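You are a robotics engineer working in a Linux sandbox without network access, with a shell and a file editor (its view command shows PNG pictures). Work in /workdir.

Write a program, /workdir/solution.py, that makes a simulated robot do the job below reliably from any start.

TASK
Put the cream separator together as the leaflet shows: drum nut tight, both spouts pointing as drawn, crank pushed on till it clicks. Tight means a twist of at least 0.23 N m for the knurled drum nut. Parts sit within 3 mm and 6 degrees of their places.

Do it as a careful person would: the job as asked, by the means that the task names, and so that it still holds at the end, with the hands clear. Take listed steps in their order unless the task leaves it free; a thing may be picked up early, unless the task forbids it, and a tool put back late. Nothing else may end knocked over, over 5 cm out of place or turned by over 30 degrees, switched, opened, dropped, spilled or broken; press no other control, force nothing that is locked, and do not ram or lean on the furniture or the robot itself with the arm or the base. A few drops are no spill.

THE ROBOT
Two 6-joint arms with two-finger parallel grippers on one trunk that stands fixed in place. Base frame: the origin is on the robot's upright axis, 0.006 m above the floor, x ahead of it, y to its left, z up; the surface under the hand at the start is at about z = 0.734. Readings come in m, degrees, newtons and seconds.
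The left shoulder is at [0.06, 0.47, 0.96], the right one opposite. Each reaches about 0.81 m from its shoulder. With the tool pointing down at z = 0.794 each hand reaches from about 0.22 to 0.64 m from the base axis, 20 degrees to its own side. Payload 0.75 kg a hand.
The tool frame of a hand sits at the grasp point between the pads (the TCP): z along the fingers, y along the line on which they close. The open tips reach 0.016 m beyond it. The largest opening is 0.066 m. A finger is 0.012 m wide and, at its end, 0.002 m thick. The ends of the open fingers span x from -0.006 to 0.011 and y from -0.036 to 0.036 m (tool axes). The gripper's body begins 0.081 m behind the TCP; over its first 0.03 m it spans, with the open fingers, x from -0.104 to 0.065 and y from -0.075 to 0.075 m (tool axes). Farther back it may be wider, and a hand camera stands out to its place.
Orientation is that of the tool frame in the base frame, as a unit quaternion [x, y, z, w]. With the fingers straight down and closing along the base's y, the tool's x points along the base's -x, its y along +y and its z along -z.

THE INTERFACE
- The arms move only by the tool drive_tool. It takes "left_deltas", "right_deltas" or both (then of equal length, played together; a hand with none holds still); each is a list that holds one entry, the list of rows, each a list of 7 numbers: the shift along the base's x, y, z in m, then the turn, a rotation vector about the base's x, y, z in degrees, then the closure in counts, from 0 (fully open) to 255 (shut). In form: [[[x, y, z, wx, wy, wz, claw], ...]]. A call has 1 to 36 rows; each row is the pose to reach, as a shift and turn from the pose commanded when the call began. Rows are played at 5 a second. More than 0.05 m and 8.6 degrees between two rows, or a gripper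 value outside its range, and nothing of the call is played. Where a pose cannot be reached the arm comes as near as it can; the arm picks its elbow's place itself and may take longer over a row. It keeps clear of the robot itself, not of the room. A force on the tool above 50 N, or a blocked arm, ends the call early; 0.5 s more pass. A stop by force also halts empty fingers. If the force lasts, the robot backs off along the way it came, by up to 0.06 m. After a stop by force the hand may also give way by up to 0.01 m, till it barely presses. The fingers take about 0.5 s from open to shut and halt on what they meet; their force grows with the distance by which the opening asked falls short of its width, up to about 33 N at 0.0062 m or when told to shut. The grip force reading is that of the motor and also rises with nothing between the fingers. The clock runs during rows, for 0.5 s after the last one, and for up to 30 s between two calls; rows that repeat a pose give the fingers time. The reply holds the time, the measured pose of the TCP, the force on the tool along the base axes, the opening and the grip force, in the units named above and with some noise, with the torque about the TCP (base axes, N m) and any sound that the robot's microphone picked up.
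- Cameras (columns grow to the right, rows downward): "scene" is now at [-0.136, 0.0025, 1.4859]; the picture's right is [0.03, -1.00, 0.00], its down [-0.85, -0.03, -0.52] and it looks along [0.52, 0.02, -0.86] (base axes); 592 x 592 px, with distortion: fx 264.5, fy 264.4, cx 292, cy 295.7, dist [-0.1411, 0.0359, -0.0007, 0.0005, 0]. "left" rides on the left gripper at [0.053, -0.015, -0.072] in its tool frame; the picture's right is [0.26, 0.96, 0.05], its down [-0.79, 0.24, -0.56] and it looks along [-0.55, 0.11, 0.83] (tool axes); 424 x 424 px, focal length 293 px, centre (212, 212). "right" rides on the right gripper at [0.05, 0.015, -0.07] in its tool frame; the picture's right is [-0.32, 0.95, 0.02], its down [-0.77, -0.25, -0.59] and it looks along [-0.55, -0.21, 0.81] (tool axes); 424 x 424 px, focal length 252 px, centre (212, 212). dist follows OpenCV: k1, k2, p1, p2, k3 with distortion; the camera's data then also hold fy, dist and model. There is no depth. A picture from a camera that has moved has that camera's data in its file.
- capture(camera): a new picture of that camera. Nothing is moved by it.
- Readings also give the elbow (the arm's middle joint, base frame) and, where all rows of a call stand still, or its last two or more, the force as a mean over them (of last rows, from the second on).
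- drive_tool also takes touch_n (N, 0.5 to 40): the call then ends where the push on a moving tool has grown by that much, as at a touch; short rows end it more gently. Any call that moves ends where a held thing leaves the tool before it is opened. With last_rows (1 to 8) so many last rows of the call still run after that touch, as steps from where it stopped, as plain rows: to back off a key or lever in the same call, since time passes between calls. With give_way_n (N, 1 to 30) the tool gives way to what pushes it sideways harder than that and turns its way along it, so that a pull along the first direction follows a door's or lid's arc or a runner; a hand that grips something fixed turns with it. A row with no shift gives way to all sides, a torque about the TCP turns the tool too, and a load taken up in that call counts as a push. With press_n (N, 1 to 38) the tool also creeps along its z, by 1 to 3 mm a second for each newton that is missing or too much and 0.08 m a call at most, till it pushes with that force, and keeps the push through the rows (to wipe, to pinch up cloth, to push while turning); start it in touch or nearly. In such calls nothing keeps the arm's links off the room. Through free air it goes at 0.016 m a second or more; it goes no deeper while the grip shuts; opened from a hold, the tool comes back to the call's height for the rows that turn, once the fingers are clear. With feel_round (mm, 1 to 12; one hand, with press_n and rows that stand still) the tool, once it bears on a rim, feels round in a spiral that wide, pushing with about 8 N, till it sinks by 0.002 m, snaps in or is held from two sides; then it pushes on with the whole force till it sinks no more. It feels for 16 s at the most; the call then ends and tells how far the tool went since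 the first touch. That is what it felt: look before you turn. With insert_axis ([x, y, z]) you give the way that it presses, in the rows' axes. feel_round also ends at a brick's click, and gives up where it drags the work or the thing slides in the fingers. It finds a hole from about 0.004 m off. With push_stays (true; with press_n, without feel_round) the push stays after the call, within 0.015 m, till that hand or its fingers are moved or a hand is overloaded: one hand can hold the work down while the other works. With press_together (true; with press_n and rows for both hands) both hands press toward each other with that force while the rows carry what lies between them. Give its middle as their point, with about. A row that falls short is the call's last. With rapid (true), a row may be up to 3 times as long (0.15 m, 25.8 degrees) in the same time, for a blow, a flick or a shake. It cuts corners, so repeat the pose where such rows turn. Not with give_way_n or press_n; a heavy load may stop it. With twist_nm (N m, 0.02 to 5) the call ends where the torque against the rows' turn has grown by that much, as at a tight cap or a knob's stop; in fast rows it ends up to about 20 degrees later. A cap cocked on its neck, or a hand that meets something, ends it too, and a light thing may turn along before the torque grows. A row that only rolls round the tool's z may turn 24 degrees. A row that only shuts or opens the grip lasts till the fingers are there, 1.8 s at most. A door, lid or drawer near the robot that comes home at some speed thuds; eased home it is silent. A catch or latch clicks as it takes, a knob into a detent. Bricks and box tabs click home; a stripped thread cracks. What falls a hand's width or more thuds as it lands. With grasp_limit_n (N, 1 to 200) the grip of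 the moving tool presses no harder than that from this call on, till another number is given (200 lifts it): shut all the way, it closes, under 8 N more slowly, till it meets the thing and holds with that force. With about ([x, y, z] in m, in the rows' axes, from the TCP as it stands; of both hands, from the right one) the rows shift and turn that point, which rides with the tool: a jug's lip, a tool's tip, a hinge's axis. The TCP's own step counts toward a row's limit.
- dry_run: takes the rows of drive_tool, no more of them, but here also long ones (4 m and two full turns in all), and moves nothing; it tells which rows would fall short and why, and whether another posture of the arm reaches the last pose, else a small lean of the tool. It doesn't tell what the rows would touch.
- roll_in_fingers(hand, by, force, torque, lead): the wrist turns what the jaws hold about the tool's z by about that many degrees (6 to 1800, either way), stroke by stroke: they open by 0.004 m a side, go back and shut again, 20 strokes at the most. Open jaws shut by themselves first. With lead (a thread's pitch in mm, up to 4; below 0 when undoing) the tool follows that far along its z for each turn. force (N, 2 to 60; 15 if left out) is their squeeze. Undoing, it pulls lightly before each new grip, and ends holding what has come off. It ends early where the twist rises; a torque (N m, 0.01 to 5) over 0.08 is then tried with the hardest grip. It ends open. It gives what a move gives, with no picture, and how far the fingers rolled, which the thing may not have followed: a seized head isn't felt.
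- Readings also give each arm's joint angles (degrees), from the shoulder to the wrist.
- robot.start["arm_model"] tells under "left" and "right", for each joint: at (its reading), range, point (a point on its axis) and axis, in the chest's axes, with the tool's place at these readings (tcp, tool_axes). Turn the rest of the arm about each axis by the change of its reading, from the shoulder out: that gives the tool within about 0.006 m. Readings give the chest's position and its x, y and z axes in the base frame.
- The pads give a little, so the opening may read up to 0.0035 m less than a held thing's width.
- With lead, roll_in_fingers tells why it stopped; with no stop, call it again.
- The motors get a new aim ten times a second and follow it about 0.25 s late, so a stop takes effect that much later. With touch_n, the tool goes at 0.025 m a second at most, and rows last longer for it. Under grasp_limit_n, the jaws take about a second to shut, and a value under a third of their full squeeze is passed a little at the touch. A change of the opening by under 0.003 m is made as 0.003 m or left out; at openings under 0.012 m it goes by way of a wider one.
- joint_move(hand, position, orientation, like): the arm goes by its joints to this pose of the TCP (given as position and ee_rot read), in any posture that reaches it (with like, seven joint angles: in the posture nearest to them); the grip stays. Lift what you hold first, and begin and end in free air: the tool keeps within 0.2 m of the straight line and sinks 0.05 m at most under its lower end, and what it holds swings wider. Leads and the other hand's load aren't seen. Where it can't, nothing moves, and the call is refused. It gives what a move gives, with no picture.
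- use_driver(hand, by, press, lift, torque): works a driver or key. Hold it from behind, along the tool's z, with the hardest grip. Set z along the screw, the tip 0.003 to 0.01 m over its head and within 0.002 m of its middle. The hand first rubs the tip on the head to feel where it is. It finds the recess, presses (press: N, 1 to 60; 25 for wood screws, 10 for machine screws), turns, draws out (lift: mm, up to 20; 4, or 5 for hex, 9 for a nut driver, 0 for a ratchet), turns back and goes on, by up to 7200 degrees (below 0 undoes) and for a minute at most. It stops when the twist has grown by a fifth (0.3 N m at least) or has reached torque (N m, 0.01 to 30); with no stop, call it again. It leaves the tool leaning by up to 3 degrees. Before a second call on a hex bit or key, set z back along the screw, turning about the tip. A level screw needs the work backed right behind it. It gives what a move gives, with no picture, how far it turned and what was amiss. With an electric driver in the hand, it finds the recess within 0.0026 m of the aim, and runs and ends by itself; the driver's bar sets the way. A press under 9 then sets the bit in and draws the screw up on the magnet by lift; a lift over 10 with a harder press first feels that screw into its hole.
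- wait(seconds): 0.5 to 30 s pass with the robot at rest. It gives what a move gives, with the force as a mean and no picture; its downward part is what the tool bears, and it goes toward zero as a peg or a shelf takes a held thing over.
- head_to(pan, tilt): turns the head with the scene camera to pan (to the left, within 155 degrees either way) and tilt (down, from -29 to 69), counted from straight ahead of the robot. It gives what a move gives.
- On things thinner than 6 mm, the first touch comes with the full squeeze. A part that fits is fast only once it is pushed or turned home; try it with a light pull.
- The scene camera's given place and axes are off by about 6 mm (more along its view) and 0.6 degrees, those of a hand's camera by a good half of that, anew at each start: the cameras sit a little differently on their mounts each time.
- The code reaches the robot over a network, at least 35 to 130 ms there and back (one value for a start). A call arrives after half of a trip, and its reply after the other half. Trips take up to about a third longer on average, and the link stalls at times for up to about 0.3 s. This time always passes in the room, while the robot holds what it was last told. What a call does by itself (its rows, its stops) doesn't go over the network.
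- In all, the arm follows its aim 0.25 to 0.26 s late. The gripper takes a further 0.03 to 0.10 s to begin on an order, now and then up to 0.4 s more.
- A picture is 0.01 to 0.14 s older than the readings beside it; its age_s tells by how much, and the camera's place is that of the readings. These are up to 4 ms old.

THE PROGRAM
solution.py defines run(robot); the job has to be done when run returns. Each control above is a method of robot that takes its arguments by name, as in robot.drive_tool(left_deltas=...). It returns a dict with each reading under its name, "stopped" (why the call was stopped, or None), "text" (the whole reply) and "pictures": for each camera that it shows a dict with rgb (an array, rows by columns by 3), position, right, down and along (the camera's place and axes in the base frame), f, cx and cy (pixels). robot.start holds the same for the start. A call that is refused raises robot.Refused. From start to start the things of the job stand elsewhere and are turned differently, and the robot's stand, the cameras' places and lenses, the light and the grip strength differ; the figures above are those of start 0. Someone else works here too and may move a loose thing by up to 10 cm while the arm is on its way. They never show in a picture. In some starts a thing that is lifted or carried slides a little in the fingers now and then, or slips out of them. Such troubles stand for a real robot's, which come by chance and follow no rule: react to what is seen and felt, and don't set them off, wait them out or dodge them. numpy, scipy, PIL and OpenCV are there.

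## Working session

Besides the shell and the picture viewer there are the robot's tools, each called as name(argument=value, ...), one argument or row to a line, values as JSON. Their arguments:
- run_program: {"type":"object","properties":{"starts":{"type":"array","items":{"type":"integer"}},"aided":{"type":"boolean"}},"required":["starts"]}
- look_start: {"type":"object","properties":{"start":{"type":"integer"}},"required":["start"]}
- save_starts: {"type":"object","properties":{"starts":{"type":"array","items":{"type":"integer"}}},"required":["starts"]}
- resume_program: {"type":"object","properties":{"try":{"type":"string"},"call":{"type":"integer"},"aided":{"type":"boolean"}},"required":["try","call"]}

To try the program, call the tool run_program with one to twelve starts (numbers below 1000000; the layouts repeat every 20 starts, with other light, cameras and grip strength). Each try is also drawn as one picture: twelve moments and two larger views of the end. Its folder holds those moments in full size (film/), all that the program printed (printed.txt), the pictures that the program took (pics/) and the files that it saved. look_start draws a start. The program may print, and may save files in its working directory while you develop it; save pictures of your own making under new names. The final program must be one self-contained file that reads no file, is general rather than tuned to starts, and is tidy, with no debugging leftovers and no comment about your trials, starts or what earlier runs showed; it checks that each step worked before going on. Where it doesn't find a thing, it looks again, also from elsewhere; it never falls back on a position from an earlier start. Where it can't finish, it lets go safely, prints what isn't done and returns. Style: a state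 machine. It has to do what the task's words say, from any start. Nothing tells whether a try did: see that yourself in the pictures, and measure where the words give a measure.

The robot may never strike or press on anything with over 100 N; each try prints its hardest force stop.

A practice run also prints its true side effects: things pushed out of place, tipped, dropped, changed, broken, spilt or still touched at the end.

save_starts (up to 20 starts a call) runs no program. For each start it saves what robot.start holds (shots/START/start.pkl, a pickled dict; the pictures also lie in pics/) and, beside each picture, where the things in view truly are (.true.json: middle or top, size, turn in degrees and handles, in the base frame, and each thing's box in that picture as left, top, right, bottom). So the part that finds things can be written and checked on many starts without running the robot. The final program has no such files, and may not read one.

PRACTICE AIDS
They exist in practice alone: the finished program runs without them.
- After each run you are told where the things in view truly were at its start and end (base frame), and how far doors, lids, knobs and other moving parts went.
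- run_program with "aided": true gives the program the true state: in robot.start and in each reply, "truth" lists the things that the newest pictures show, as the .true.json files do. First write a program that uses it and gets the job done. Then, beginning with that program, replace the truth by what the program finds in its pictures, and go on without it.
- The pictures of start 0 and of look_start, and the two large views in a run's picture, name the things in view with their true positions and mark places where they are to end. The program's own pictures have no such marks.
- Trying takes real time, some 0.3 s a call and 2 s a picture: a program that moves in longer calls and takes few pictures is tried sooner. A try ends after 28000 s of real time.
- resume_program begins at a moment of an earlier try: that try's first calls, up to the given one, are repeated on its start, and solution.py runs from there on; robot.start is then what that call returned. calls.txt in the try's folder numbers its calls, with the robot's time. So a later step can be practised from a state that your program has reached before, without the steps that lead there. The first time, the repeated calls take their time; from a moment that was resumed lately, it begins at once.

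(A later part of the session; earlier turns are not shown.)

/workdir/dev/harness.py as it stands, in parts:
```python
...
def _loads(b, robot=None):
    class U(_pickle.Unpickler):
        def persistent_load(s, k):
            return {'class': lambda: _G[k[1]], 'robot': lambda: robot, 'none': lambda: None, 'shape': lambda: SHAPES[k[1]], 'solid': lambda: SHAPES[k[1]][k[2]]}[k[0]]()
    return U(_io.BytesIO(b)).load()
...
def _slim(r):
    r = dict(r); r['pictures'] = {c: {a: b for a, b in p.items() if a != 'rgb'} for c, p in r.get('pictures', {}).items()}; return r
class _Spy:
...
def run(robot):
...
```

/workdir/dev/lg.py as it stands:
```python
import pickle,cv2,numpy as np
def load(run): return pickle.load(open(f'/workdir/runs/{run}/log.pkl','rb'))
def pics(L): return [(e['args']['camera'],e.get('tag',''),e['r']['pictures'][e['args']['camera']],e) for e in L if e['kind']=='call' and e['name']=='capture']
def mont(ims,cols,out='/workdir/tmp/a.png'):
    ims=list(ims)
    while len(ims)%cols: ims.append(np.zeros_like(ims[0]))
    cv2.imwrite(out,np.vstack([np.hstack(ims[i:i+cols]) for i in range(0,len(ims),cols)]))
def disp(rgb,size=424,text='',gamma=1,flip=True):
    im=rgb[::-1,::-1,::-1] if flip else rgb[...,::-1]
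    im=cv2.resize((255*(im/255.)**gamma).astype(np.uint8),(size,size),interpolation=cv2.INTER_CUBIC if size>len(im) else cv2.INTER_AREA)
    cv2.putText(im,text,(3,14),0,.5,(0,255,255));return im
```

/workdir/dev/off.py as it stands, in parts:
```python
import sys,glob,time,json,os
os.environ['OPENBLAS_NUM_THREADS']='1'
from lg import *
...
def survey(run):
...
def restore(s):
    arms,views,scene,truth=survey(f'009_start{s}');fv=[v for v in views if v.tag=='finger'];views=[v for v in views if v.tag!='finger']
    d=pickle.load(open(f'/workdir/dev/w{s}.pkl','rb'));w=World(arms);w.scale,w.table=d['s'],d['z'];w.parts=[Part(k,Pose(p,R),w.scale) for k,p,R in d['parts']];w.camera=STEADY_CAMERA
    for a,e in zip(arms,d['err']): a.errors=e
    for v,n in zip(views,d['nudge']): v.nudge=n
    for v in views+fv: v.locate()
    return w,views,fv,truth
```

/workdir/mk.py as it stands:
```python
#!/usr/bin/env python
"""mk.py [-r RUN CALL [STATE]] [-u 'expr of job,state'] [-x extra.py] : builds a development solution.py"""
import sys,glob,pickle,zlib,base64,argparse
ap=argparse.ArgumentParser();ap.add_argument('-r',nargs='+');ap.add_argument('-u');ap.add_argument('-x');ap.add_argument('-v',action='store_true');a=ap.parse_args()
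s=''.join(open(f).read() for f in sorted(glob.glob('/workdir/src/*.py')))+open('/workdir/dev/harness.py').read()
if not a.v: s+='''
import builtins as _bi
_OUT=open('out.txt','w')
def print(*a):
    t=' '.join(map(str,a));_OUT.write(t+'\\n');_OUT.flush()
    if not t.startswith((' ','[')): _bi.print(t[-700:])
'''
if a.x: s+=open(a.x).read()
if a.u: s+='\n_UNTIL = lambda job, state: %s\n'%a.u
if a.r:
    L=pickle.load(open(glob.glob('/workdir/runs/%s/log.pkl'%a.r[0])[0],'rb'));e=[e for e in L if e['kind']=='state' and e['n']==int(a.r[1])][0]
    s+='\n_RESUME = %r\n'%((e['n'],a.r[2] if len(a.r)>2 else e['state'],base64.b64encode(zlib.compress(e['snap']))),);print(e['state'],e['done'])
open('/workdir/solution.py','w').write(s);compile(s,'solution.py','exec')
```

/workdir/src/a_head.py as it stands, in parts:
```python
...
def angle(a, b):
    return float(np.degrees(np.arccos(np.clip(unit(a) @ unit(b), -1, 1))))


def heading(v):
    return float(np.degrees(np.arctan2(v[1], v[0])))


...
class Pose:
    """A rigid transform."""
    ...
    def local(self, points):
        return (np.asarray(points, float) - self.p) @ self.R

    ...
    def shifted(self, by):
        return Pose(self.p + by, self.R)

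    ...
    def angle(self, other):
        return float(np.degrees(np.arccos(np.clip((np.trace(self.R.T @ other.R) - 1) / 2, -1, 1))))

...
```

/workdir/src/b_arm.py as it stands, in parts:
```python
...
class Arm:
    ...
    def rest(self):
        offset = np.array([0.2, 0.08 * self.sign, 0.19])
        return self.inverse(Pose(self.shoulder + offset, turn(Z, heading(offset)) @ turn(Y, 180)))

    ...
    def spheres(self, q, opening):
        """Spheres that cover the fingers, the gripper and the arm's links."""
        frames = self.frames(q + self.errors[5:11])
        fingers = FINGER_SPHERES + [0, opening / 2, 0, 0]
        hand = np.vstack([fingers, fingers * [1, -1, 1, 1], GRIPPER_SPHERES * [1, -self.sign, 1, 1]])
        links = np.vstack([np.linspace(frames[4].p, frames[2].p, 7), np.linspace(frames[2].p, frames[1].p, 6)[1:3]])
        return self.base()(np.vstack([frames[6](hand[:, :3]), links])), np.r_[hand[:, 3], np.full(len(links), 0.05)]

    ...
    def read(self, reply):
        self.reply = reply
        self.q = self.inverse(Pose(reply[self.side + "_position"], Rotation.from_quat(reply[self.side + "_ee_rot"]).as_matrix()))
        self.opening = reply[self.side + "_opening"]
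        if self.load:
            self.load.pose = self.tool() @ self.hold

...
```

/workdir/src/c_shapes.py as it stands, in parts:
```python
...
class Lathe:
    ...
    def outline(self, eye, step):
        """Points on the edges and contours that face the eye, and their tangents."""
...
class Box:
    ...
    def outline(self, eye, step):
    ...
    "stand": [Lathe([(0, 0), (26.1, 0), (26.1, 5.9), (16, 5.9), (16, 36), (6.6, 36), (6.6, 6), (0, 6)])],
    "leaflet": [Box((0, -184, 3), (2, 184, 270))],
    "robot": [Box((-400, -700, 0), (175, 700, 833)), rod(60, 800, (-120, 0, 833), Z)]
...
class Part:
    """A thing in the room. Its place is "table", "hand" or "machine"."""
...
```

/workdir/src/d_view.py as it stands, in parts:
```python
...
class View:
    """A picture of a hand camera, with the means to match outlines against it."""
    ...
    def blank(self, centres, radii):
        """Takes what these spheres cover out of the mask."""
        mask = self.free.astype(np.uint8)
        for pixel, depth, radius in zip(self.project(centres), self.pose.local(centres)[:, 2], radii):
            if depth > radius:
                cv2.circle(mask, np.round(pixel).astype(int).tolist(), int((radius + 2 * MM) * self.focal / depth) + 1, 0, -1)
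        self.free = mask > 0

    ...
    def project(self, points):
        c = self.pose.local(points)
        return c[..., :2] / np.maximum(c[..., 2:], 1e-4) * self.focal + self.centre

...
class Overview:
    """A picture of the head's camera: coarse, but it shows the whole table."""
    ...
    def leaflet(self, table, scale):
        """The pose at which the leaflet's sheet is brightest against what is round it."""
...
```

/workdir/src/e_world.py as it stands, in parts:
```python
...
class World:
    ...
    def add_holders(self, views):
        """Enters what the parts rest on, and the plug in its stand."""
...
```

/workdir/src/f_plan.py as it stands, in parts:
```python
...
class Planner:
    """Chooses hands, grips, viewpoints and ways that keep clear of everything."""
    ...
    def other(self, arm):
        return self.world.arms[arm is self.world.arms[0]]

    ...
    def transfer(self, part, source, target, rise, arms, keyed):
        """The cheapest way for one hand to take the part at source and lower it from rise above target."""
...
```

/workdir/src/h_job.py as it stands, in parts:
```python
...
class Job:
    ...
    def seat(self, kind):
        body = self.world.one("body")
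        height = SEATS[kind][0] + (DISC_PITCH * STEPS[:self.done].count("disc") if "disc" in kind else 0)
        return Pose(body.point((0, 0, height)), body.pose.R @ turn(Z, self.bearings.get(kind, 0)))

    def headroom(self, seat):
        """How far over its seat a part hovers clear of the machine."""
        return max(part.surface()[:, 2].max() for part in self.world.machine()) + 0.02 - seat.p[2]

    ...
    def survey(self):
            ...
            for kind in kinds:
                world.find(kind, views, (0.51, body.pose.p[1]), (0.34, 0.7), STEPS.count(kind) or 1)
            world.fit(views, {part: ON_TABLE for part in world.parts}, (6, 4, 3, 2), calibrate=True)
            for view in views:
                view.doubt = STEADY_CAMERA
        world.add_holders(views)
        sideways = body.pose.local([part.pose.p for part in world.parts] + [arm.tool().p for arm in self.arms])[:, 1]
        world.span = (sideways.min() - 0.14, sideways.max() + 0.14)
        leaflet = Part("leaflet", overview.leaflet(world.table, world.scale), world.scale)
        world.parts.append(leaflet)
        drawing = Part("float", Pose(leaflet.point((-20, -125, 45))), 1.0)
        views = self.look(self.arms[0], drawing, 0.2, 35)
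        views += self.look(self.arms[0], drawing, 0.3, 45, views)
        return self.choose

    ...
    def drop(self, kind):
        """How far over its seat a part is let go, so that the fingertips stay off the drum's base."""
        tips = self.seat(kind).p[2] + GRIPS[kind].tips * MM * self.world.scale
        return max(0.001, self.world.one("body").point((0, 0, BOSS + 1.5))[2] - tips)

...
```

```bash
cd /workdir/dev; sed -i 's/;w.camera=STEADY_CAMERA//' off.py; cat > t9.py <<'E'
import off
from off import *
for s in map(int,sys.argv[1:]):
    w,views,fv,truth=restore(s);w.parts[0].place='machine';t=time.time();w.add_holders(views)
    sc=survey(f'009_start{s}')[2];lp=Overview(sc).leaflet(w.table,w.scale);w.parts.append(Part('leaflet',lp,w.scale))
    J=Job.__new__(Job);J.world=w;J.arms=w.arms;J.planner=Planner(w);J.bearings={"milk spout": 90, "cream spout": 180};out=['%.1fs'%(time.time()-t),str(w.parts[0].pose.local(lp.p))]
    for a in w.arms: a.q=a.rest();a.opening=WIDEST
    for J.done,kind in enumerate(STEPS[:-1]):
        part=[p for p in w.parts if p.kind==kind and p.place=='table'][0];seat=J.seat(kind)
        p=J.planner.transfer(part,part.pose,seat.shifted(Z*J.drop(kind)),J.headroom(seat),w.arms,kind in SPOUTS)
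        out.append('%s %s'%(kind[:5],'%s%d/%.1f'%(p.arm.side[0],round(angle(p.hold.axis,-Z)*np.sign(-p.hold.R[2,0]+1e-6)),p.cost) if p.arm else 'NONE'))
        part.pose=seat;part.place='machine'
    print(s,' '.join(out),'%.0fs'%(time.time()-t))
E
python t9.py 0 1 2 3 4 & python t9.py 5 6 7 8 9; wait
```

```text
0 5.2s [ 0.24  0.4  -0.  ] ring r45/2.0 carri l35/0.4 disc l35/1.2 disc l35/1.3 disc l35/1.3 disc l35/1.2 disc l35/1.3 disc l35/1.3 disc l35/1.3 disc l35/1.3 top d l35/0.3 cover l45/0.5 nut r45/2.0 milk  NONE cream NONE chamb l35/0.7 float NONE tank r46/2.6 plug l-60/4.3 11s
1 4.9s [ 0.35  0.48 -0.  ] ring r45/3.2 carri l35/0.3 disc l35/1.0 disc l25/1.0 disc l25/1.3 disc l25/0.9 disc l25/0.9 disc l25/1.0 disc l25/0.9 disc l25/0.9 top d l35/0.5 cover r55/1.1 nut r45/1.4 milk  l35/1.1 cream NONE chamb l25/0.5 float NONE tank r46/2.5 plug l-60/2.3 10s
2 5.1s [ 0.24  0.43 -0.  ] ring r45/2.2 carri r55/0.9 disc l25/0.8 disc l25/0.9 disc l25/0.8 disc l25/0.6 disc l25/0.5 disc l25/0.5 disc l25/0.6 disc l25/0.6 top d l35/0.4 cover l35/0.2 nut r45/1.4 milk  NONE cream l25/0.7 chamb l25/0.4 float l35/2.0 tank r46/1.6 plug l-60/2.0 10s
3 4.9s [ 0.34  0.48 -0.  ] ring r45/2.9 carri l45/0.5 disc l35/1.0 disc l35/1.2 disc l35/0.9 disc l35/0.9 disc l35/0.9 disc l35/0.9 disc l35/0.9 disc l35/0.9 top d l45/0.6 cover l45/0.4 nut l35/0.8 milk  r55/6.3 cream l45/3.0 chamb l35/0.9 float l35/2.8 tank r46/1.5 plug l-60/4.9 9s
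4 4.9s [ 0.2   0.46 -0.  ] ring r-45/2.5 carri r35/0.3 disc r35/0.6 disc r35/0.6 disc NONE disc l55/2.0 disc l55/1.5 disc l55/1.5 disc l55/1.5 disc l55/1.6 top d l55/1.4 cover r35/0.3 nut r25/0.6 milk  NONE cream NONE chamb l55/3.4 float r25/1.3 tank r26/0.3 plug r-60/1.5 9s
5 5.3s [ 0.21  0.38 -0.  ] ring r45/2.4 carri l15/0.1 disc l15/0.6 disc l15/0.7 disc l-30/1.0 disc l15/0.3 disc l15/0.3 disc l15/0.4 disc l15/0.3 disc l15/0.5 top d l15/0.2 cover l25/0.1 nut l15/0.5 milk  NONE cream NONE chamb l15/0.1 float l35/2.4 tank r46/1.0 plug l45/0.4 10s
6 4.9s [ 0.21  0.34 -0.  ] ring l35/3.6 carri l0/0.1 disc l25/0.8 disc l25/0.8 disc l-30/0.9 disc l15/0.4 disc l0/0.3 disc l0/0.3 disc l15/0.6 disc l-30/0.6 top d l15/0.1 cover l0/0.0 nut l0/0.5 milk  l15/0.4 cream l35/2.4 chamb l0/0.1 float l15/0.3 tank NONE plug l25/0.2 11s
7 4.9s [ 0.36  0.54 -0.  ] ring NONE carri l15/0.0 disc l15/0.7 disc l15/0.6 disc l15/0.7 disc l15/0.4 disc l15/0.4 disc l15/0.6 disc l15/0.3 disc l15/0.5 top d l15/0.0 cover l15/0.0 nut r55/2.5 milk  l15/0.6 cream NONE chamb l15/0.1 float NONE tank r55/3.7 plug l35/0.5 11s
8 4.9s [ 0.26  0.36 -0.  ] ring r45/2.6 carri l35/0.4 disc l35/1.0 disc l35/1.1 disc l35/1.1 disc l35/1.1 disc l35/1.1 disc l35/1.1 disc l35/1.1 disc l35/1.1 top d l35/0.3 cover l45/0.5 nut r45/1.1 milk  r45/2.0 cream NONE chamb l35/0.8 float l35/3.0 tank r46/1.4 plug l-60/3.5 11s
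9 4.8s [ 0.21  0.44 -0.  ] ring r55/3.4 carri l25/0.2 disc l25/0.8 disc l25/0.7 disc l25/0.7 disc l25/0.5 disc l25/0.5 disc l25/0.2 disc l25/0.4 disc l25/0.5 top d l25/0.3 cover l45/0.4 nut l25/0.5 milk  l25/0.5 cream NONE chamb l25/0.3 float l25/0.7 tank r55/2.6 plug l45/0.8 9s
```

```bash
cd /workdir; sed -i 's/Box((0, -184, 3), (2, 184, 270))/Box((0, -193, 3), (2, 193, 284))/' src/c_shapes.py; cd dev; python - <<'E'
from off import *
for s in range(10):
    d=pickle.load(open(f'w{s}.pkl','rb'));B=Pose(*d['parts'][0][1:]);sc=[p for c,t,p,e in pics(load(f'009_start{s}')) if c=='scene'][0]
    o=Overview(sc);r=[o.leaflet(d['z'],k) for k in(1,1.05)];print(s,'%.2f'%d['s'],[(np.round(B.local(p.p)[:2],2),round(heading(B.R.T@p.R[:,1])-90)) for p in r])
E
```

```text
0 1.05 [(array([0.24, 0.4 ]), 0), (array([0.23, 0.4 ]), -4)]
1 1.02 [(array([0.33, 0.47]), -1), (array([0.29, 0.44]), -1)]
2 0.97 [(array([0.25, 0.41]), 3), (array([0.24, 0.41]), -3)]
3 1.01 [(array([0.29, 0.45]), -2), (array([0.29, 0.43]), 0)]
4 0.95 [(array([0.2 , 0.43]), 6), (array([0.2 , 0.44]), 2)]
5 0.93 [(array([0.21, 0.45]), 0), (array([0.21, 0.42]), 2)]
6 0.97 [(array([0.21, 0.35]), 5), (array([0.21, 0.36]), 1)]
7 0.95 [(array([0.21, 0.44]), 1), (array([0.21, 0.43]), 3)]
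8 1.04 [(array([0.26, 0.36]), 1), (array([0.26, 0.37]), -3)]
9 0.94 [(array([0.21, 0.41]), -2), (array([0.21, 0.39]), 2)]
```

```bash
cd /workdir; sed -i 's/overview.leaflet(world.table, world.scale), world.scale)/overview.leaflet(world.table, 1.03), 1.0)/' src/h_job.py; ./mk.py
```

```text
(no output)
```

run_program(
  starts=[0,5,3],
  aided=true,
)

```text
start 0: the program ran to its end; ended at 615 s after 363 calls; force stops 0; side effects: none; picture: runs/012_start0/film.png
truly, at the start (base frame, m): rubber sealing ring middle [0.438, -0.088, 0.748], turned -91.0 degrees; disc carrier middle [0.36, 0.128, 0.77], turned 91.0 degrees; cone disc middle [0.387, 0.512, 0.77], turned -84.0 degrees; cone disc middle [0.37, 0.42, 0.77], turned 137.0 degrees; cone disc middle [0.352, 0.329, 0.77], turned 3.0 degrees; cone disc middle [0.335, 0.237, 0.77], turned 117.0 degrees; cone disc middle [0.479, 0.495, 0.77], turned -18.0 degrees; cone disc middle [0.461, 0.403, 0.77], turned 150.0 degrees; cone disc middle [0.444, 0.311, 0.77], turned 107.0 degrees; cone disc middle [0.427, 0.22, 0.77], turned -35.0 degrees; brass top disc middle [0.638, 0.542, 0.75], turned 89.0 degrees; drum cover middle [0.323, -0.02, 0.776], turned 165.0 degrees; white milk spout middle [0.612, -0.186, 0.772], turned -84.0 degrees; yellow cream spout middle [0.689, 0.12, 0.764], turned -102.0 degrees; float chamber middle [0.656, 0.329, 0.757], turned 38.0 degrees; red float middle [0.605, -0.039, 0.748], turned -45.0 degrees
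truly, at the end (base frame, m): rubber sealing ring middle [0.511, 0.047, 0.878], turned -154.0 degrees; disc carrier middle [0.511, 0.046, 0.916], turned 55.0 degrees; cone disc middle [0.511, 0.045, 0.904], turned 140.0 degrees; cone disc middle [0.51, 0.045, 0.928], turned 14.0 degrees; cone disc middle [0.511, 0.045, 0.9], turned -82.0 degrees; cone disc middle [0.511, 0.046, 0.895], turned 53.0 degrees; cone disc middle [0.51, 0.045, 0.923], turned -130.0 degrees; cone disc middle [0.511, 0.045, 0.919], turned 64.0 degrees; cone disc middle [0.511, 0.045, 0.914], turned 21.0 degrees; cone disc middle [0.511, 0.045, 0.909], turned -92.0 degrees; brass top disc middle [0.638, 0.542, 0.75], turned 89.0 degrees; drum cover middle [0.323, -0.02, 0.776], turned 165.0 degrees; white milk spout middle [0.612, -0.186, 0.772], turned -84.0 degrees; yellow cream spout middle [0.689, 0.12, 0.764], turned -102.0 degrees; float chamber middle [0.656, 0.329, 0.757], turned 38.0 degrees; red float middle [0.605, -0.039, 0.748], turned -45.0 degrees
Traceback (most recent call last):
  File "solution.py", line 1506, in run
    else: _run(spy)
          ~~~~^^^^^
  File "solution.py", line 1438, in run
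    job.run(job.survey)
    ~~~~~~~^^^^^^^^^^^^
  File "solution.py", line 1214, in run
    state = state()
  File "solution.py", line 1312, in approach
    if arm.claw:
       ^^^^^^^^
AttributeError: 'NoneType' object has no attribute 'claw'

wall 647 cpu 51 calls 363

start 5: the program ran to its end; ended at 730 s after 423 calls; force stops 0; side effects: none; picture: runs/012_start5/film.png
truly, at the start (base frame, m): rubber sealing ring middle [0.453, -0.168, 0.753], turned -100.0 degrees; disc carrier middle [0.322, 0.101, 0.77], turned 7.0 degrees; cone disc middle [0.234, 0.454, 0.77], turned -55.0 degrees; cone disc middle [0.256, 0.375, 0.77], turned 20.0 degrees; cone disc middle [0.278, 0.295, 0.77], turned 130.0 degrees; cone disc middle [0.299, 0.216, 0.77], turned 59.0 degrees; cone disc middle [0.314, 0.476, 0.77], turned 16.0 degrees; cone disc middle [0.335, 0.397, 0.77], turned 66.0 degrees; cone disc middle [0.357, 0.317, 0.77], turned -83.0 degrees; cone disc middle [0.379, 0.238, 0.77], turned -179.0 degrees; brass top disc middle [0.295, 0.572, 0.753], turned 173.0 degrees; drum cover middle [0.366, 0.01, 0.776], turned -97.0 degrees; white milk spout middle [0.622, 0.122, 0.772], turned 31.0 degrees; yellow cream spout middle [0.609, -0.09, 0.765], turned 113.0 degrees; float chamber middle [0.507, 0.403, 0.759], turned -20.0 degrees; red float middle [0.434, -0.026, 0.751], turned 64.0 degrees
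truly, at the end (base frame, m): rubber sealing ring middle [0.458, 0.083, 0.865], turned 9.0 degrees; drum cover middle [0.458, 0.083, 0.904], turned -90.0 degrees; white milk spout middle [0.622, 0.122, 0.772], turned 31.0 degrees; yellow cream spout middle [0.609, -0.09, 0.765], turned 113.0 degrees; float chamber middle [0.507, 0.403, 0.759], turned -20.0 degrees; red float middle [0.434, -0.026, 0.751], turned 64.0 degrees; milk tank middle [0.647, -0.349, 0.782], turned -72.0 degrees; white tap plug middle [0.287, -0.147, 0.795], turned 125.0 degrees; knurled drum nut middle [0.263, 0.002, 0.745], turned -78.0 degrees; crank handle middle [0.454, -0.328, 0.75], turned 156.0 degrees; plug holder middle [0.287, -0.147, 0.756], turned -92.0 degrees; ring rest middle [0.449, -0.168, 0.745], turned -93.0 degrees; drying board middle [0.306, 0.346, 0.761], turned -75.0 degrees
wall 810 cpu 53 calls 423

start 3: the program ran to its end; ended at 616 s after 358 calls; force stops 0; side effects: none; picture: runs/012_start3/film.png
truly, at the start (base frame, m): rubber sealing ring middle [0.329, -0.338, 0.758], turned -106.0 degrees; disc carrier middle [0.367, -0.007, 0.778], turned -61.0 degrees; cone disc middle [0.312, 0.482, 0.778], turned 3.0 degrees; cone disc middle [0.317, 0.393, 0.778], turned -75.0 degrees; cone disc middle [0.322, 0.304, 0.778], turned 22.0 degrees; cone disc middle [0.327, 0.215, 0.778], turned 126.0 degrees; cone disc middle [0.401, 0.487, 0.778], turned -139.0 degrees; cone disc middle [0.406, 0.398, 0.778], turned -145.0 degrees; cone disc middle [0.411, 0.309, 0.778], turned -116.0 degrees; cone disc middle [0.416, 0.22, 0.778], turned -49.0 degrees; brass top disc middle [0.404, 0.116, 0.759], turned -163.0 degrees; drum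 cover middle [0.343, -0.106, 0.784], turned -62.0 degrees; white milk spout middle [0.669, -0.142, 0.78], turned 76.0 degrees; yellow cream spout middle [0.674, 0.124, 0.773], turned -88.0 degrees; float chamber middle [0.552, 0.319, 0.766], turned -53.0 degrees; red float middle [0.609, 0.442, 0.757], turned 109.0 degrees
truly, at the end (base frame, m): rubber sealing ring middle [0.518, 0.028, 0.886], turned -26.0 degrees; disc carrier middle [0.52, 0.024, 0.922], turned -81.0 degrees; cone disc middle [0.519, 0.024, 0.933], turned -135.0 degrees; cone disc middle [0.52, 0.024, 0.901], turned 178.0 degrees; cone disc middle [0.52, 0.023, 0.906], turned -68.0 degrees; cone disc middle [0.52, 0.023, 0.91], turned 56.0 degrees; cone disc middle [0.52, 0.023, 0.915], turned 111.0 degrees; cone disc middle [0.52, 0.023, 0.919], turned 117.0 degrees; cone disc middle [0.52, 0.023, 0.924], turned 175.0 degrees; cone disc middle [0.52, 0.024, 0.929], turned -108.0 degrees; brass top disc middle [0.404, 0.116, 0.759], turned -163.0 degrees; drum cover middle [0.343, -0.106, 0.784], turned -62.0 degrees; white milk spout middle [0.669, -0.142, 0.78], turned 76.0 degrees; yellow cream spout middle [0.674, 0.124, 0.773], turned -88.0 degrees; float chamber middle [0.552, 0.319, 0.766], turned -53.0 degrees; red float middle [0.609, 0.442, 0.757], turned 109.0 degrees
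Traceback (most recent call last):
  File "solution.py", line 1506, in run
    else: _run(spy)
          ~~~~^^^^^
  File "solution.py", line 1438, in run
    job.run(job.survey)
    ~~~~~~~^^^^^^^^^^^^
  File "solution.py", line 1214, in run
    state = state()
  File "solution.py", line 1312, in approach
    if arm.claw:
       ^^^^^^^^
AttributeError: 'NoneType' object has no attribute 'claw'

wall 658 cpu 47 calls 358
```

```bash
cd /workdir; cat > dev/rp.py <<'E'
import sys,glob,time,json,os,pickle,re
os.environ['OPENBLAS_NUM_THREADS']='1'
sys.path.insert(0,'/workdir/dev')
from lg import mont,disp
for _f in sorted(glob.glob('/workdir/src/*.py'))+['/workdir/dev/harness.py']: exec(compile(open(_f).read(),_f,'exec'))
class Run:
    def __init__(s,name):
        s.dir=sorted(glob.glob('/workdir/runs/'+name.replace(':','_start')))[-1];s.L=pickle.load(open(s.dir+'/log.pkl','rb'))
        s.calls={e['n']:e for e in s.L if e['kind']=='call'};caps=[n for n,e in s.calls.items() if e['name']=='capture']
        fs=sorted((f for f in glob.glob(s.dir+'/pics/*.png')),key=lambda f:int(os.path.basename(f).split('_')[0]));s.files=dict(zip(caps[::-1],fs[::-1]))
    def rgb(s,n): return cv2.imread(s.files[n])[...,::-1].copy()
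    def of(s,kind): return [e for e in s.L if e['kind']==kind]
    def reply(s,n):
        r=dict(s.calls[n]['r'])
        if n in s.files: r['pictures']={c:dict(p,rgb=s.rgb(n)) for c,p in r['pictures'].items()}
        return r
    def job(s,n,robot=None):
        e=[e for e in s.of('state') if e['n']<=n][-1];j=_loads(e['snap'],robot);globals()['_JOB']=j;return j
    def view(s,n,job):
        side=s.calls[n]['args']['camera'];a=job.arms[side=='right'];m=max(k for k in s.calls if k<n and k not in s.files)
        for b in job.arms: b.read(s.reply(m))
        p=s.reply(n)['pictures'][side];_RGB[id(p['rgb'])]=(n,p['rgb']);v=View(a,p);o=job.planner.other(a);v.blank(*o.spheres(o.q,o.opening));return v
    def truth(s,n,name=''):
        return [t for t in s.calls[n]['r'].get('truth',[]) if name in t['name']]
def tile(run,e,vd,size=400,zoom=1.,every=True):
    v=View.__new__(View);v.rgb=run.rgb(vd['n']);v.size=np.array(v.rgb.shape[1::-1]);v.pose=Pose(vd['p'],vd['R']);v.focal=vd['f'];v.centre=vd['c'];v.free=np.unpackbits(vd['free'])[:v.rgb[...,0].size].reshape(v.rgb.shape[:2])>0
    p=Part(e['part'][0],Pose(*e['part'][1:]),e['scale']);others=[Part(k,Pose(a,R),1 if k=='leaflet' else e['scale']) for k,a,R,pl in e['parts']]
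    return paint(v,p,others,size,zoom,'%d %s %s %d'%(vd['n'],vd['side'][0],p.kind,max(e['merits'])*100),every)
def paint(v,p,others,size=400,zoom=1.,text='',every=True):
    half=np.clip((max(p.solids[0].radius,.06 if p.kind=='crank' else 0)*1.3+.025)*v.focal/max(v.pose.local(p.middle)[2],.03)/zoom,20,212);c=np.clip(v.project(p.middle),half,424-half);k=size/2/half
    M=np.array([[-k,0,size/2+k*c[0]],[0,-k,size/2+k*c[1]]]);im=cv2.warpAffine((255*(v.rgb[...,::-1]/255.)**.8).astype(np.uint8),M,(size,size),flags=cv2.INTER_CUBIC)
    for ps,col in((others,(255,0,255)),([p],(0,255,0))) if every else ():
        if ps:
          for u in v.outline(ps,others+[p],spacing=max(2.5,7/k**.6))[1]@M[:,:2].T+M[:,2]: cv2.circle(im,tuple(map(int,np.round(u*16))),10,col,-1,cv2.LINE_AA,4)
    cv2.putText(im,text,(3,14),0,.5,(0,255,255));return im
E
cat > tv.py <<'E'
#!/usr/bin/env python
"""tv.py cols size [-z zoom] [-b] run n n ... run n ... : draws the tracks that ended at these calls"""
import sys;sys.path.insert(0,'/workdir/dev')
from rp import *
ims=[];A=sys.argv[3:];zoom=1;every=True
while A:
    a=A.pop(0)
    if a=='-z': zoom=float(A.pop(0))
    elif a=='-b': every=not every
    elif ':' in a: R=Run(a)
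    elif a[0]=='p': ims.append(disp(R.rgb(int(a[1:])),int(sys.argv[2]),a,.8,R.calls[int(a[1:])]['args']['camera']!='scene'))
    else:
        e=[e for e in R.of('track') if e['n']<=int(a)][-1];ims+=[tile(R,e,v,int(sys.argv[2]),zoom,every) for v in e['views']]
mont(ims,int(sys.argv[1]))
E
chmod +x tv.py; sed -e "s/ nudge \[\]//; s/ T \[.*//" runs/012_start5/out.txt | cut -c1-170 | sed -n '1,112p'
```

```text
[0] SURVEY 0 ring  cpu 0
   find tank 76 [0.644, -0.347]
   find milk spout 82 37 0 [0.606, 0.155]
   find cream spout 88 1 [0.573, -0.107]
   find chamber 67 [0.512, 0.404]
   find ring 75 41 34 [0.451, -0.168]
   find float 89 24 17 [0.433, -0.026]
   find disc 84 81 64 60 56 46 42 35 28 [0.38, 0.24]
   find cover 67 [0.367, 0.013]
   find carrier 76 0 [0.322, 0.103]
   find stand 73 37 31 [0.286, -0.144]
   find nut 83 23 [0.262, 0.005]
   find top disc 62 [0.297, 0.576]
   find crank 70 11 9 [0.495, -0.295]
[62] CHOOSE 0 ring  cpu 26
   plan 2.49 right lean 45 q [ 56. -24.  61. -53.  67. 119.] [ 56. -34.  54.  15.  26. -26.]
[62] APPROACH 0 ring  cpu 27
   track ring [65] merit 86 68 86 moved [-0.3  0.9  1. ] [-0. -0. -0.] on body 
[65] GRASP 0 ring  cpu 27
   [67] miss [-0.8 -1.9 -0.5] 0.3deg open 21.0 F [2.5 2.2 3.4]
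   [68] miss [-3.  -1.2 -2.8] 0.8deg open 21.0 F [-14.1  -3.1   5.1]
   [69] miss [-0.3  0.8  0.1] 0.4deg open 21.0 F [-14.1  -3.2   5.8]
   [70] miss [ 0.2  0.3 -0.5] 0.2deg open 21.0 F [-11.3  -1.9   4.6]
   [71] miss [ 0.5  0.3 -0.5] 0.2deg open 6.2 F [-9.8 -1.8  4.8]
[72] CARRY 0 ring  cpu 27
[74] ALIGN 0 ring  cpu 27
   track ring [77, 76] merit 52 67 43 moved [ 2.5 -2.   1.5] [-3.8 -2.9 -0.1] on body [  2.5  -1.2 253.9]
[77] LOWER 0 ring  cpu 28
   [78] miss [ 2.5 -0.3  6.3] 0.4deg open 6.2 F [17.6  0.8  2.7]
   [79] miss [-0.2 -0.8 -4.9] 0.2deg open 6.2 F [ 3.  -0.4  5.2]
   [80] miss [ 0.8  0.2 -0.1] 0.1deg open 6.2 F [ 2.9 -0.8  4. ]
   [81] miss [-0.9 -0.   0.1] 0.3deg open 6.2 F [ 3.6 -0.8  5. ]
   track ring [82, 83] merit 66 63 39 moved [-1.5 -1.4 -0.2] [-1.   0.6  0. ] on body [ -1.5  -1.3 157.6]
   [84] miss [-0.2 -0.9 -0.4] 0.4deg open 6.2 F [ 3.3 -1.2  4.5]
   [85] miss [-0.2  0.6  0.4] 0.2deg open 6.2 F [ 3.  -0.2  4.6]
   [86] miss [ 0.   0.5 -0.1] 0.2deg open 6.2 F [ 3.2 -0.3  5. ]
   [87] miss [ 0.3  0.7 -0.8] 0.2deg open 6.2 F [ 1.2 -0.9  3.9]
   [88] miss [-1.1 -0.1 -3.7] 0.5deg open 6.2 F [ 4.1 -0.2 -5.9]
[88] RELEASE 0 ring  cpu 28
[91] VERIFY 0 ring  cpu 28
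   track ring [92, 93] merit 64 61 41 moved [ 0.3 -0.2  0.1] [ 1.2 -0.7 -0. ] on body [  0.3  -0.2 133.5]
[93] CHOOSE 1 carrier  cpu 28
   plan 0.15 left lean 15 q [-55. -52.  96.   1.  31.  -6.] [-44. -46.  58.  -1.  64.   0.]
[93] APPROACH 1 carrier  cpu 28
   track carrier [97] merit 68 68 68 moved [0.4 0.7 0.3] [0. 0. 0.] on body 
[97] GRASP 1 carrier  cpu 29
   [99] miss [3.5 1.1 2. ] 0.6deg open 33.9 F [-10.9  -0.2   4.2]
   [100] miss [-0.1 -1.3 -0.7] 0.3deg open 33.9 F [-0.4  0.4  4.4]
   [101] miss [ 0.7 -0.6  0.9] 0.3deg open 33.9 F [-9.4 -1.5  5.1]
   [102] miss [ 0.6 -0.2 -0.1] 0.4deg open 33.9 F [-10.6  -1.3   3. ]
   [103] miss [1.3 0.3 0.2] 0.6deg open 19.0 F [-8.3 -0.   3.6]
[104] CARRY 1 carrier  cpu 29
[105] ALIGN 1 carrier  cpu 29
   track carrier [108, 107] merit 70 68 68 moved [ 0.6 -0.3  0.6] [ 0.1  0.1 -0. ] on body [ -0.7   0.3 247.5]
[108] LOWER 1 carrier  cpu 29
   [109] miss [ 1.   0.1 -2.2] 0.5deg open 19.0 F [24.4  1.1  5.3]
   [110] miss [ 0.8 -0.   0.7] 0.3deg open 19.0 F [-8.2 -0.9 -5. ]
   [111] miss [ 0.1 -0.2  2.8] 0.0deg open 19.0 F [ 8.3 -0.8 -1.2]
   [112] miss [-0.  -0.1 -1.9] 0.2deg open 19.0 F [22.1 -0.5  6. ]
   [113] miss [-0.1 -0.1 -0.7] 0.2deg open 19.0 F [21.6 -0.4  4.3]
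   [114] miss [-0.7 -0.  -0.5] 0.2deg open 19.0 F [21.1  0.   3.3]
   [115] miss [-0.9  0.8 -0.3] 0.2deg open 19.0 F [ 6.8 -0.1  6.2]
   [116] miss [-1.   0.1  1.2] 0.4deg open 19.0 F [6.1 0.3 5.1]
   [117] miss [-0.7  0.2  3.1] 0.6deg open 19.0 F [3.3 0.6 4.2]
   [118] miss [-0.8  0.4  2.7] 0.5deg open 19.0 F [-10.    0.6  -1.1]
[118] RELEASE 1 carrier  cpu 29
[121] VERIFY 1 carrier  cpu 29
   track carrier [122, 123] merit 59 68 70 56 moved [ 0.4 -0.4  3.9] [-1.1 -1.4  0. ] on body [  0.4  -0.5 142.6]
[123] CHOOSE 2 disc  cpu 30
   plan 1.07 left lean 15 q [-14. -66. 132. -24.  35. 146.] [-41. -43.  59. -11.  62.  37.]
[123] APPROACH 2 disc  cpu 31
   track disc [125] merit 77 77 38 moved [1.4 0.1 0.6] [0. 0. 0.] on body 
[125] GRASP 2 disc  cpu 31
   [126] miss [0.2 1.  1.6] 0.5deg open 66.1 F [1.9 1.6 5. ]
   [127] miss [ 0.1  0.  -1. ] 0.2deg open 66.1 F [3.4 1.8 6.8]
   [128] miss [ 0.  -0.4 -0.1] 0.3deg open 66.1 F [3.1 1.2 6. ]
   [129] miss [-0.4 -0.1  0.9] 0.5deg open 66.1 F [2.8 1.1 6.3]
   [130] miss [-0.1 -0.3  0.7] 0.2deg open 52.6 F [ 3.2  1.9 10.2]
[131] CARRY 2 disc  cpu 31
[133] ALIGN 2 disc  cpu 31
   track disc [136, 135] merit 68 68 68 moved [0.  0.6 0.2] [-0.1 -0.2 -0. ] on body [ -3.   -1.2 241.6]
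[136] LOWER 2 disc  cpu 31
   [137] miss [1.8 3.  0.4] 0.5deg open 52.6 F [3.8 0.1 5.4]
   [138] miss [-0.3 -0.  -0.8] 0.0deg open 52.6 F [4.1 1.4 5. ]
   [139] miss [-0.3 -0.2  0.9] 0.3deg open 52.6 F [2.8 0.4 5.6]
   [140] miss [-0.1 -0.  -1.4] 0.4deg open 52.6 F [4.5 1.5 5.4]
   track disc [141, 142] merit 65 65 65 moved [-0.3  1.3  1.5] [ 0.4  0.2 -0. ] on body [ -0.4   0.4 205.4]
   [143] miss [0.1 0.8 0.1] 0.2deg open 52.6 F [20.7  0.3 -0.4]
   [144] miss [-0.   0.8 -2. ] 0.1deg open 52.6 F [19.4  1.3  1.3]
   [145] miss [-0.3 -0.7  0.4] 0.1deg open 52.6 F [-5.4  0.3  1.3]
   [146] miss [0.5 0.5 1. ] 0.1deg open 52.6 F [ 3.5 -0.1  4.6]
   [147] miss [0.6 1.  1.3] 0.1deg open 52.6 F [3.3 1.6 5.4]
   [148] miss [-0.2 -0.3  1. ] 0.2deg open 52.6 F [3.3 1.5 5.5]
   [149] miss [ 0.  -0.1  1. ] 0.2deg open 52.6 F [ 3.6 -0.3  4.9]
   [150] miss [ 0.1  0.9 -0.6] 0.0deg open 52.6 F [-6.7 -0.9  2.3]
[150] RELEASE 2 disc  cpu 32
[152] VERIFY 2 disc  cpu 32
   track disc [153, 154] merit 73 73 52 moved [ 0.9 -0.   1.7] [-0.3 -0.1  0. ] on body [  1.   -0.1 143.1]
[154] CHOOSE 3 disc  cpu 32
   plan 0.92 left lean 15 q [ -48.  -64.  128.   32.   28. -108.] [-41. -43.  59. -11.  62.  37.]
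[154] APPROACH 3 disc  cpu 33
   track disc [156] merit 72 34 33 moved [-0.4 -0.6  0.3] [-0. -0.  0.] on body 
[156] GRASP 3 disc  cpu 33
   [157] miss [-1.5  0.4 -0.9] 0.2deg open 65.5 F [ 1.8 -2.   6.2]
   [158] miss [ 1.7 -0.1  0.3] 0.2deg open 65.5 F [-7.6 -0.2  4.9]
   [159] miss [0.9 0.4 0.4] 0.4deg open 65.5 F [ 2.8 -1.5  5.3]
   [160] miss [-0.3 -0.7  0.3] 0.2deg open 65.5 F [-1.6 -1.5  6.1]
   [161] miss [-0.7 -0.4 -0.2] 0.2deg open 52.1 F [-5.5  1.8  4.8]
[162] CARRY 3 disc  cpu 33
[164] ALIGN 3 disc  cpu 33
   track disc [167, 166] merit 69 69 69 moved [ 0.1 -0.1  0.1] [-0.4 -0.1  0. ] on body [ -0.3  -1.5 244. ]
[167] LOWER 3 disc  cpu 34
```

```bash
cd /workdir; for s in 0 3 5; do echo "== $s"; grep -A1 VERIFY runs/012_start$s/out.txt | grep track | sed -e "s/ nudge \[\]//; s/moved \[[^]]*\]//" | cut -c9-130; grep '>>\|stop' runs/012_start$s/out.txt | cut -c1-200; done; sed -e "s/ nudge \[\]//; s/ T \[.*//" runs/012_start5/out.txt | cut -c1-150 | tail -34; ./tv.py 4 420 012:5 77 83 93 108 123 142 415 423
```

```text
== 0
 ring [92, 93] merit 86 64 56  [0.1 0.5 0. ] on body [  0.4   0.2 133.5]
 carrier [123, 124] merit 72 58 46  [-0.  0. -0.] on body [  0.4   0.3 138.4]
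 disc [154, 155] merit 55 70 32  [ 0.1  0.2 -0. ] on body [  0.3   0.4 142.8]
 disc [185, 186] merit 40 54 48  [0.  0.1 0. ] on body [  0.4  -0.9 147.4]
 disc [215, 216] merit 25 56 39  [ 0.  -0.1 -0. ] on body [  0.6  -0.7 151.8]
 disc [245, 246] merit 28 51 34  [ 0.1  0.3 -0. ] on body [ -0.2   0.3 156.4]
 disc [274, 275] merit 25 52 31  [-0.3 -0.2 -0. ] on body [  0.2  -0.2 161. ]
 disc [304, 305] merit 23 53 48  [-0.1 -0.2 -0. ] on body [  0.2  -0.8 165.1]
 disc [334, 335] merit 16 50 30 27  [0. 0. 0.] on body [  0.3  -1.  169.6]
 disc [362, 363] merit 18 46 36  [-0.2 -0.1 -0. ] on body [ -0.6  -1.  174. ]
== 3
 ring [92, 93] merit 62 60 45  [0.4 0.4 0. ] on body [  0.8  -0.3 132.6]
 carrier [123, 124] merit 62 73 62  [-1.1 -0.5 -0. ] on body [ -0.2  -0.7 142.3]
 disc [154, 155] merit 43 76 76  [-1.1 -0.3  0. ] on body [ -0.3  -0.7 146.5]
 disc [184, 185] merit 59 65 42  [-1.2 -0.5  0. ] on body [  0.5  -0.5 151. ]
 disc [213, 214] merit 67 59 49  [-1.1 -1.3 -0. ] on body [  0.3   0.1 146.9]
 disc [242, 243] merit 34 57 57  [-1.2 -0.6 -0. ] on body [  0.5  -0.8 160. ]
 disc [272, 273] merit 40 58 36  [-1.  -0.5 -0. ] on body [  0.3   0.  164.6]
 disc [301, 302] merit 37 52 52  [-1.  -0.4  0. ] on body [  0.5  -0.7 168.8]
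 disc [329, 330] merit 28 56 38  [-1.1 -0.6 -0. ] on body [  0.4   0.3 173.3]
 disc [357, 358] merit 28 56 56  [-1.3 -0.2  0. ] on body [ -0.1   0.5 177.7]
== 5
 ring [92, 93] merit 64 61 41  [ 1.2 -0.7 -0. ] on body [  0.3  -0.2 133.5]
 carrier [122, 123] merit 59 68 70 56  [-1.1 -1.4  0. ] on body [  0.4  -0.5 142.6]
 disc [153, 154] merit 73 73 52  [-0.3 -0.1  0. ] on body [  1.   -0.1 143.1]
 disc [184, 185] merit 52 65 65  [-0.8 -0.2 -0. ] on body [  0.8  -0.5 148.2]
 disc [214, 215] merit 47 69 68  [-0.7 -0.4  0. ] on body [  0.3  -0.3 152.5]
 disc [243, 244] merit 40 65 66  [-0.9 -0.9 -0. ] on body [  0.8  -0.5 157.2]
 disc [273, 274] merit 32 61 61 55  [-0.   0.2 -0. ] on body [  0.1  -0.4 161.8]
 disc [303, 304] merit 28 61 61 54  [0.1 0.1 0. ] on body [ -0.2  -0.5 166.1]
 disc [330, 331] merit 22 59 58 57  [0.3 0.3 0. ] on body [  0.1  -0.6 170.5]
 disc [359, 360] merit 40 69 69 69  [-0.3  0.1  0. ] on body [  0.3  -0.9 174.5]
 top disc [391, 392] merit 31 73 74 52  [-0.6 -0.3  0. ] on body [  0.8  -0.8 178.6]
 cover [422, 423] merit 69 69 41  [-0.8 -1.2  0. ] on body [  1.5  -0.8 137.4]
   [386] miss [0.  0.1 2. ] 0.2deg open 25.5 F [3.2 0.3 5.3]
   [387] miss [ 1.3 -0.1 11. ] 1.0deg open 25.5 F [ 8.6  0.7 18.3]
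[387] RELEASE 10 top disc  cpu 50
[390] VERIFY 10 top disc  cpu 50
   track top disc [391, 392] merit 31 73 74 52 moved [ 0.8 -0.7 13.1] [-0.6 -0.3  0. ] on body [  0.8  -0.8 178.6]
[392] CHOOSE 11 cover  cpu 51
   plan 0.07 left lean 25 q [-57. -44.  78.   4.  32. -11.] [-44. -54.  68.  -1.  51.   0.]
[392] APPROACH 11 cover  cpu 51
   track cover [395] merit 57 53 14 moved [ 0.   0.2 -0.2] [-0. -0. -0.] on body 
[395] GRASP 11 cover  cpu 51
   [397] miss [-0.1  0.1 -0.4] 0.5deg open 48.4 F [-11.9  -0.    1.6]
   [398] miss [-0.2  1.  -0.6] 0.2deg open 48.4 F [-12.9   1.    3.7]
   [399] miss [ 1.3 -0.4  0. ] 0.4deg open 48.4 F [-14.    0.3   2.3]
   [400] miss [ 2.7 -0.9  3.7] 1.0deg open 48.4 F [ 0.5 -0.1  4.6]
   [401] miss [ 2.8 -0.6  3.4] 1.0deg open 37.2 F [-2.4  0.1  5.1]
[402] CARRY 11 cover  cpu 51
[403] ALIGN 11 cover  cpu 52
   track cover [406, 405] merit 65 50 38 moved [1.8 0.6 0.7] [-0.4 -1.2 -0. ] on body [ -1.7   5.6 242.2]
[406] LOWER 11 cover  cpu 52
   [407] miss [ 0.2 -0.   0. ] 0.2deg open 37.0 F [ 0.9 -0.8  1.9]
   [408] miss [ 0.6 -0.8  2.1] 0.5deg open 37.0 F [ 8.5 -0.1  3.6]
   [409] miss [ 0.5  1.  -2.3] 0.4deg open 37.0 F [ 1.2 -0.1  3.8]
   [410] miss [ 0.   0.8 -0.6] 0.1deg open 37.0 F [3.2 0.4 4.8]
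   track cover [411, 412] merit 61 46 57 moved [-0.3  0.1 -0.4] [ 0.2  0.3 -0. ] on body [  0.2   0.1 171.5]
   [413] miss [-0.4  0.1  1.7] 0.4deg open 37.0 F [19.   0.7  1.1]
   [414] miss [-0.4 -1.2 -0.1] 0.4deg open 37.0 F [ 3.  -0.7  4.5]
   [415] miss [-0.  -0.3  0.1] 0.2deg open 37.0 F [2.2 0.  4.7]
   [416] miss [ 0.  -0.3  0.5] 0.2deg open 37.0 F [ 2.3 -0.7  3.9]
   [417] miss [ 0.4  0.6 -0. ] 0.6deg open 37.0 F [ 0.5 -1.1  3.8]
   [418] miss [0.3 0.8 0.4] 0.5deg open 37.0 F [2.5 0.2 3.4]
[418] RELEASE 11 cover  cpu 52
[421] VERIFY 11 cover  cpu 52
   track cover [422, 423] merit 69 69 41 moved [ 1.4 -0.6  0. ] [-0.8 -1.2  0. ] on body [  1.5  -0.8 137.4]
wall 810 cpu 53 calls 423
```

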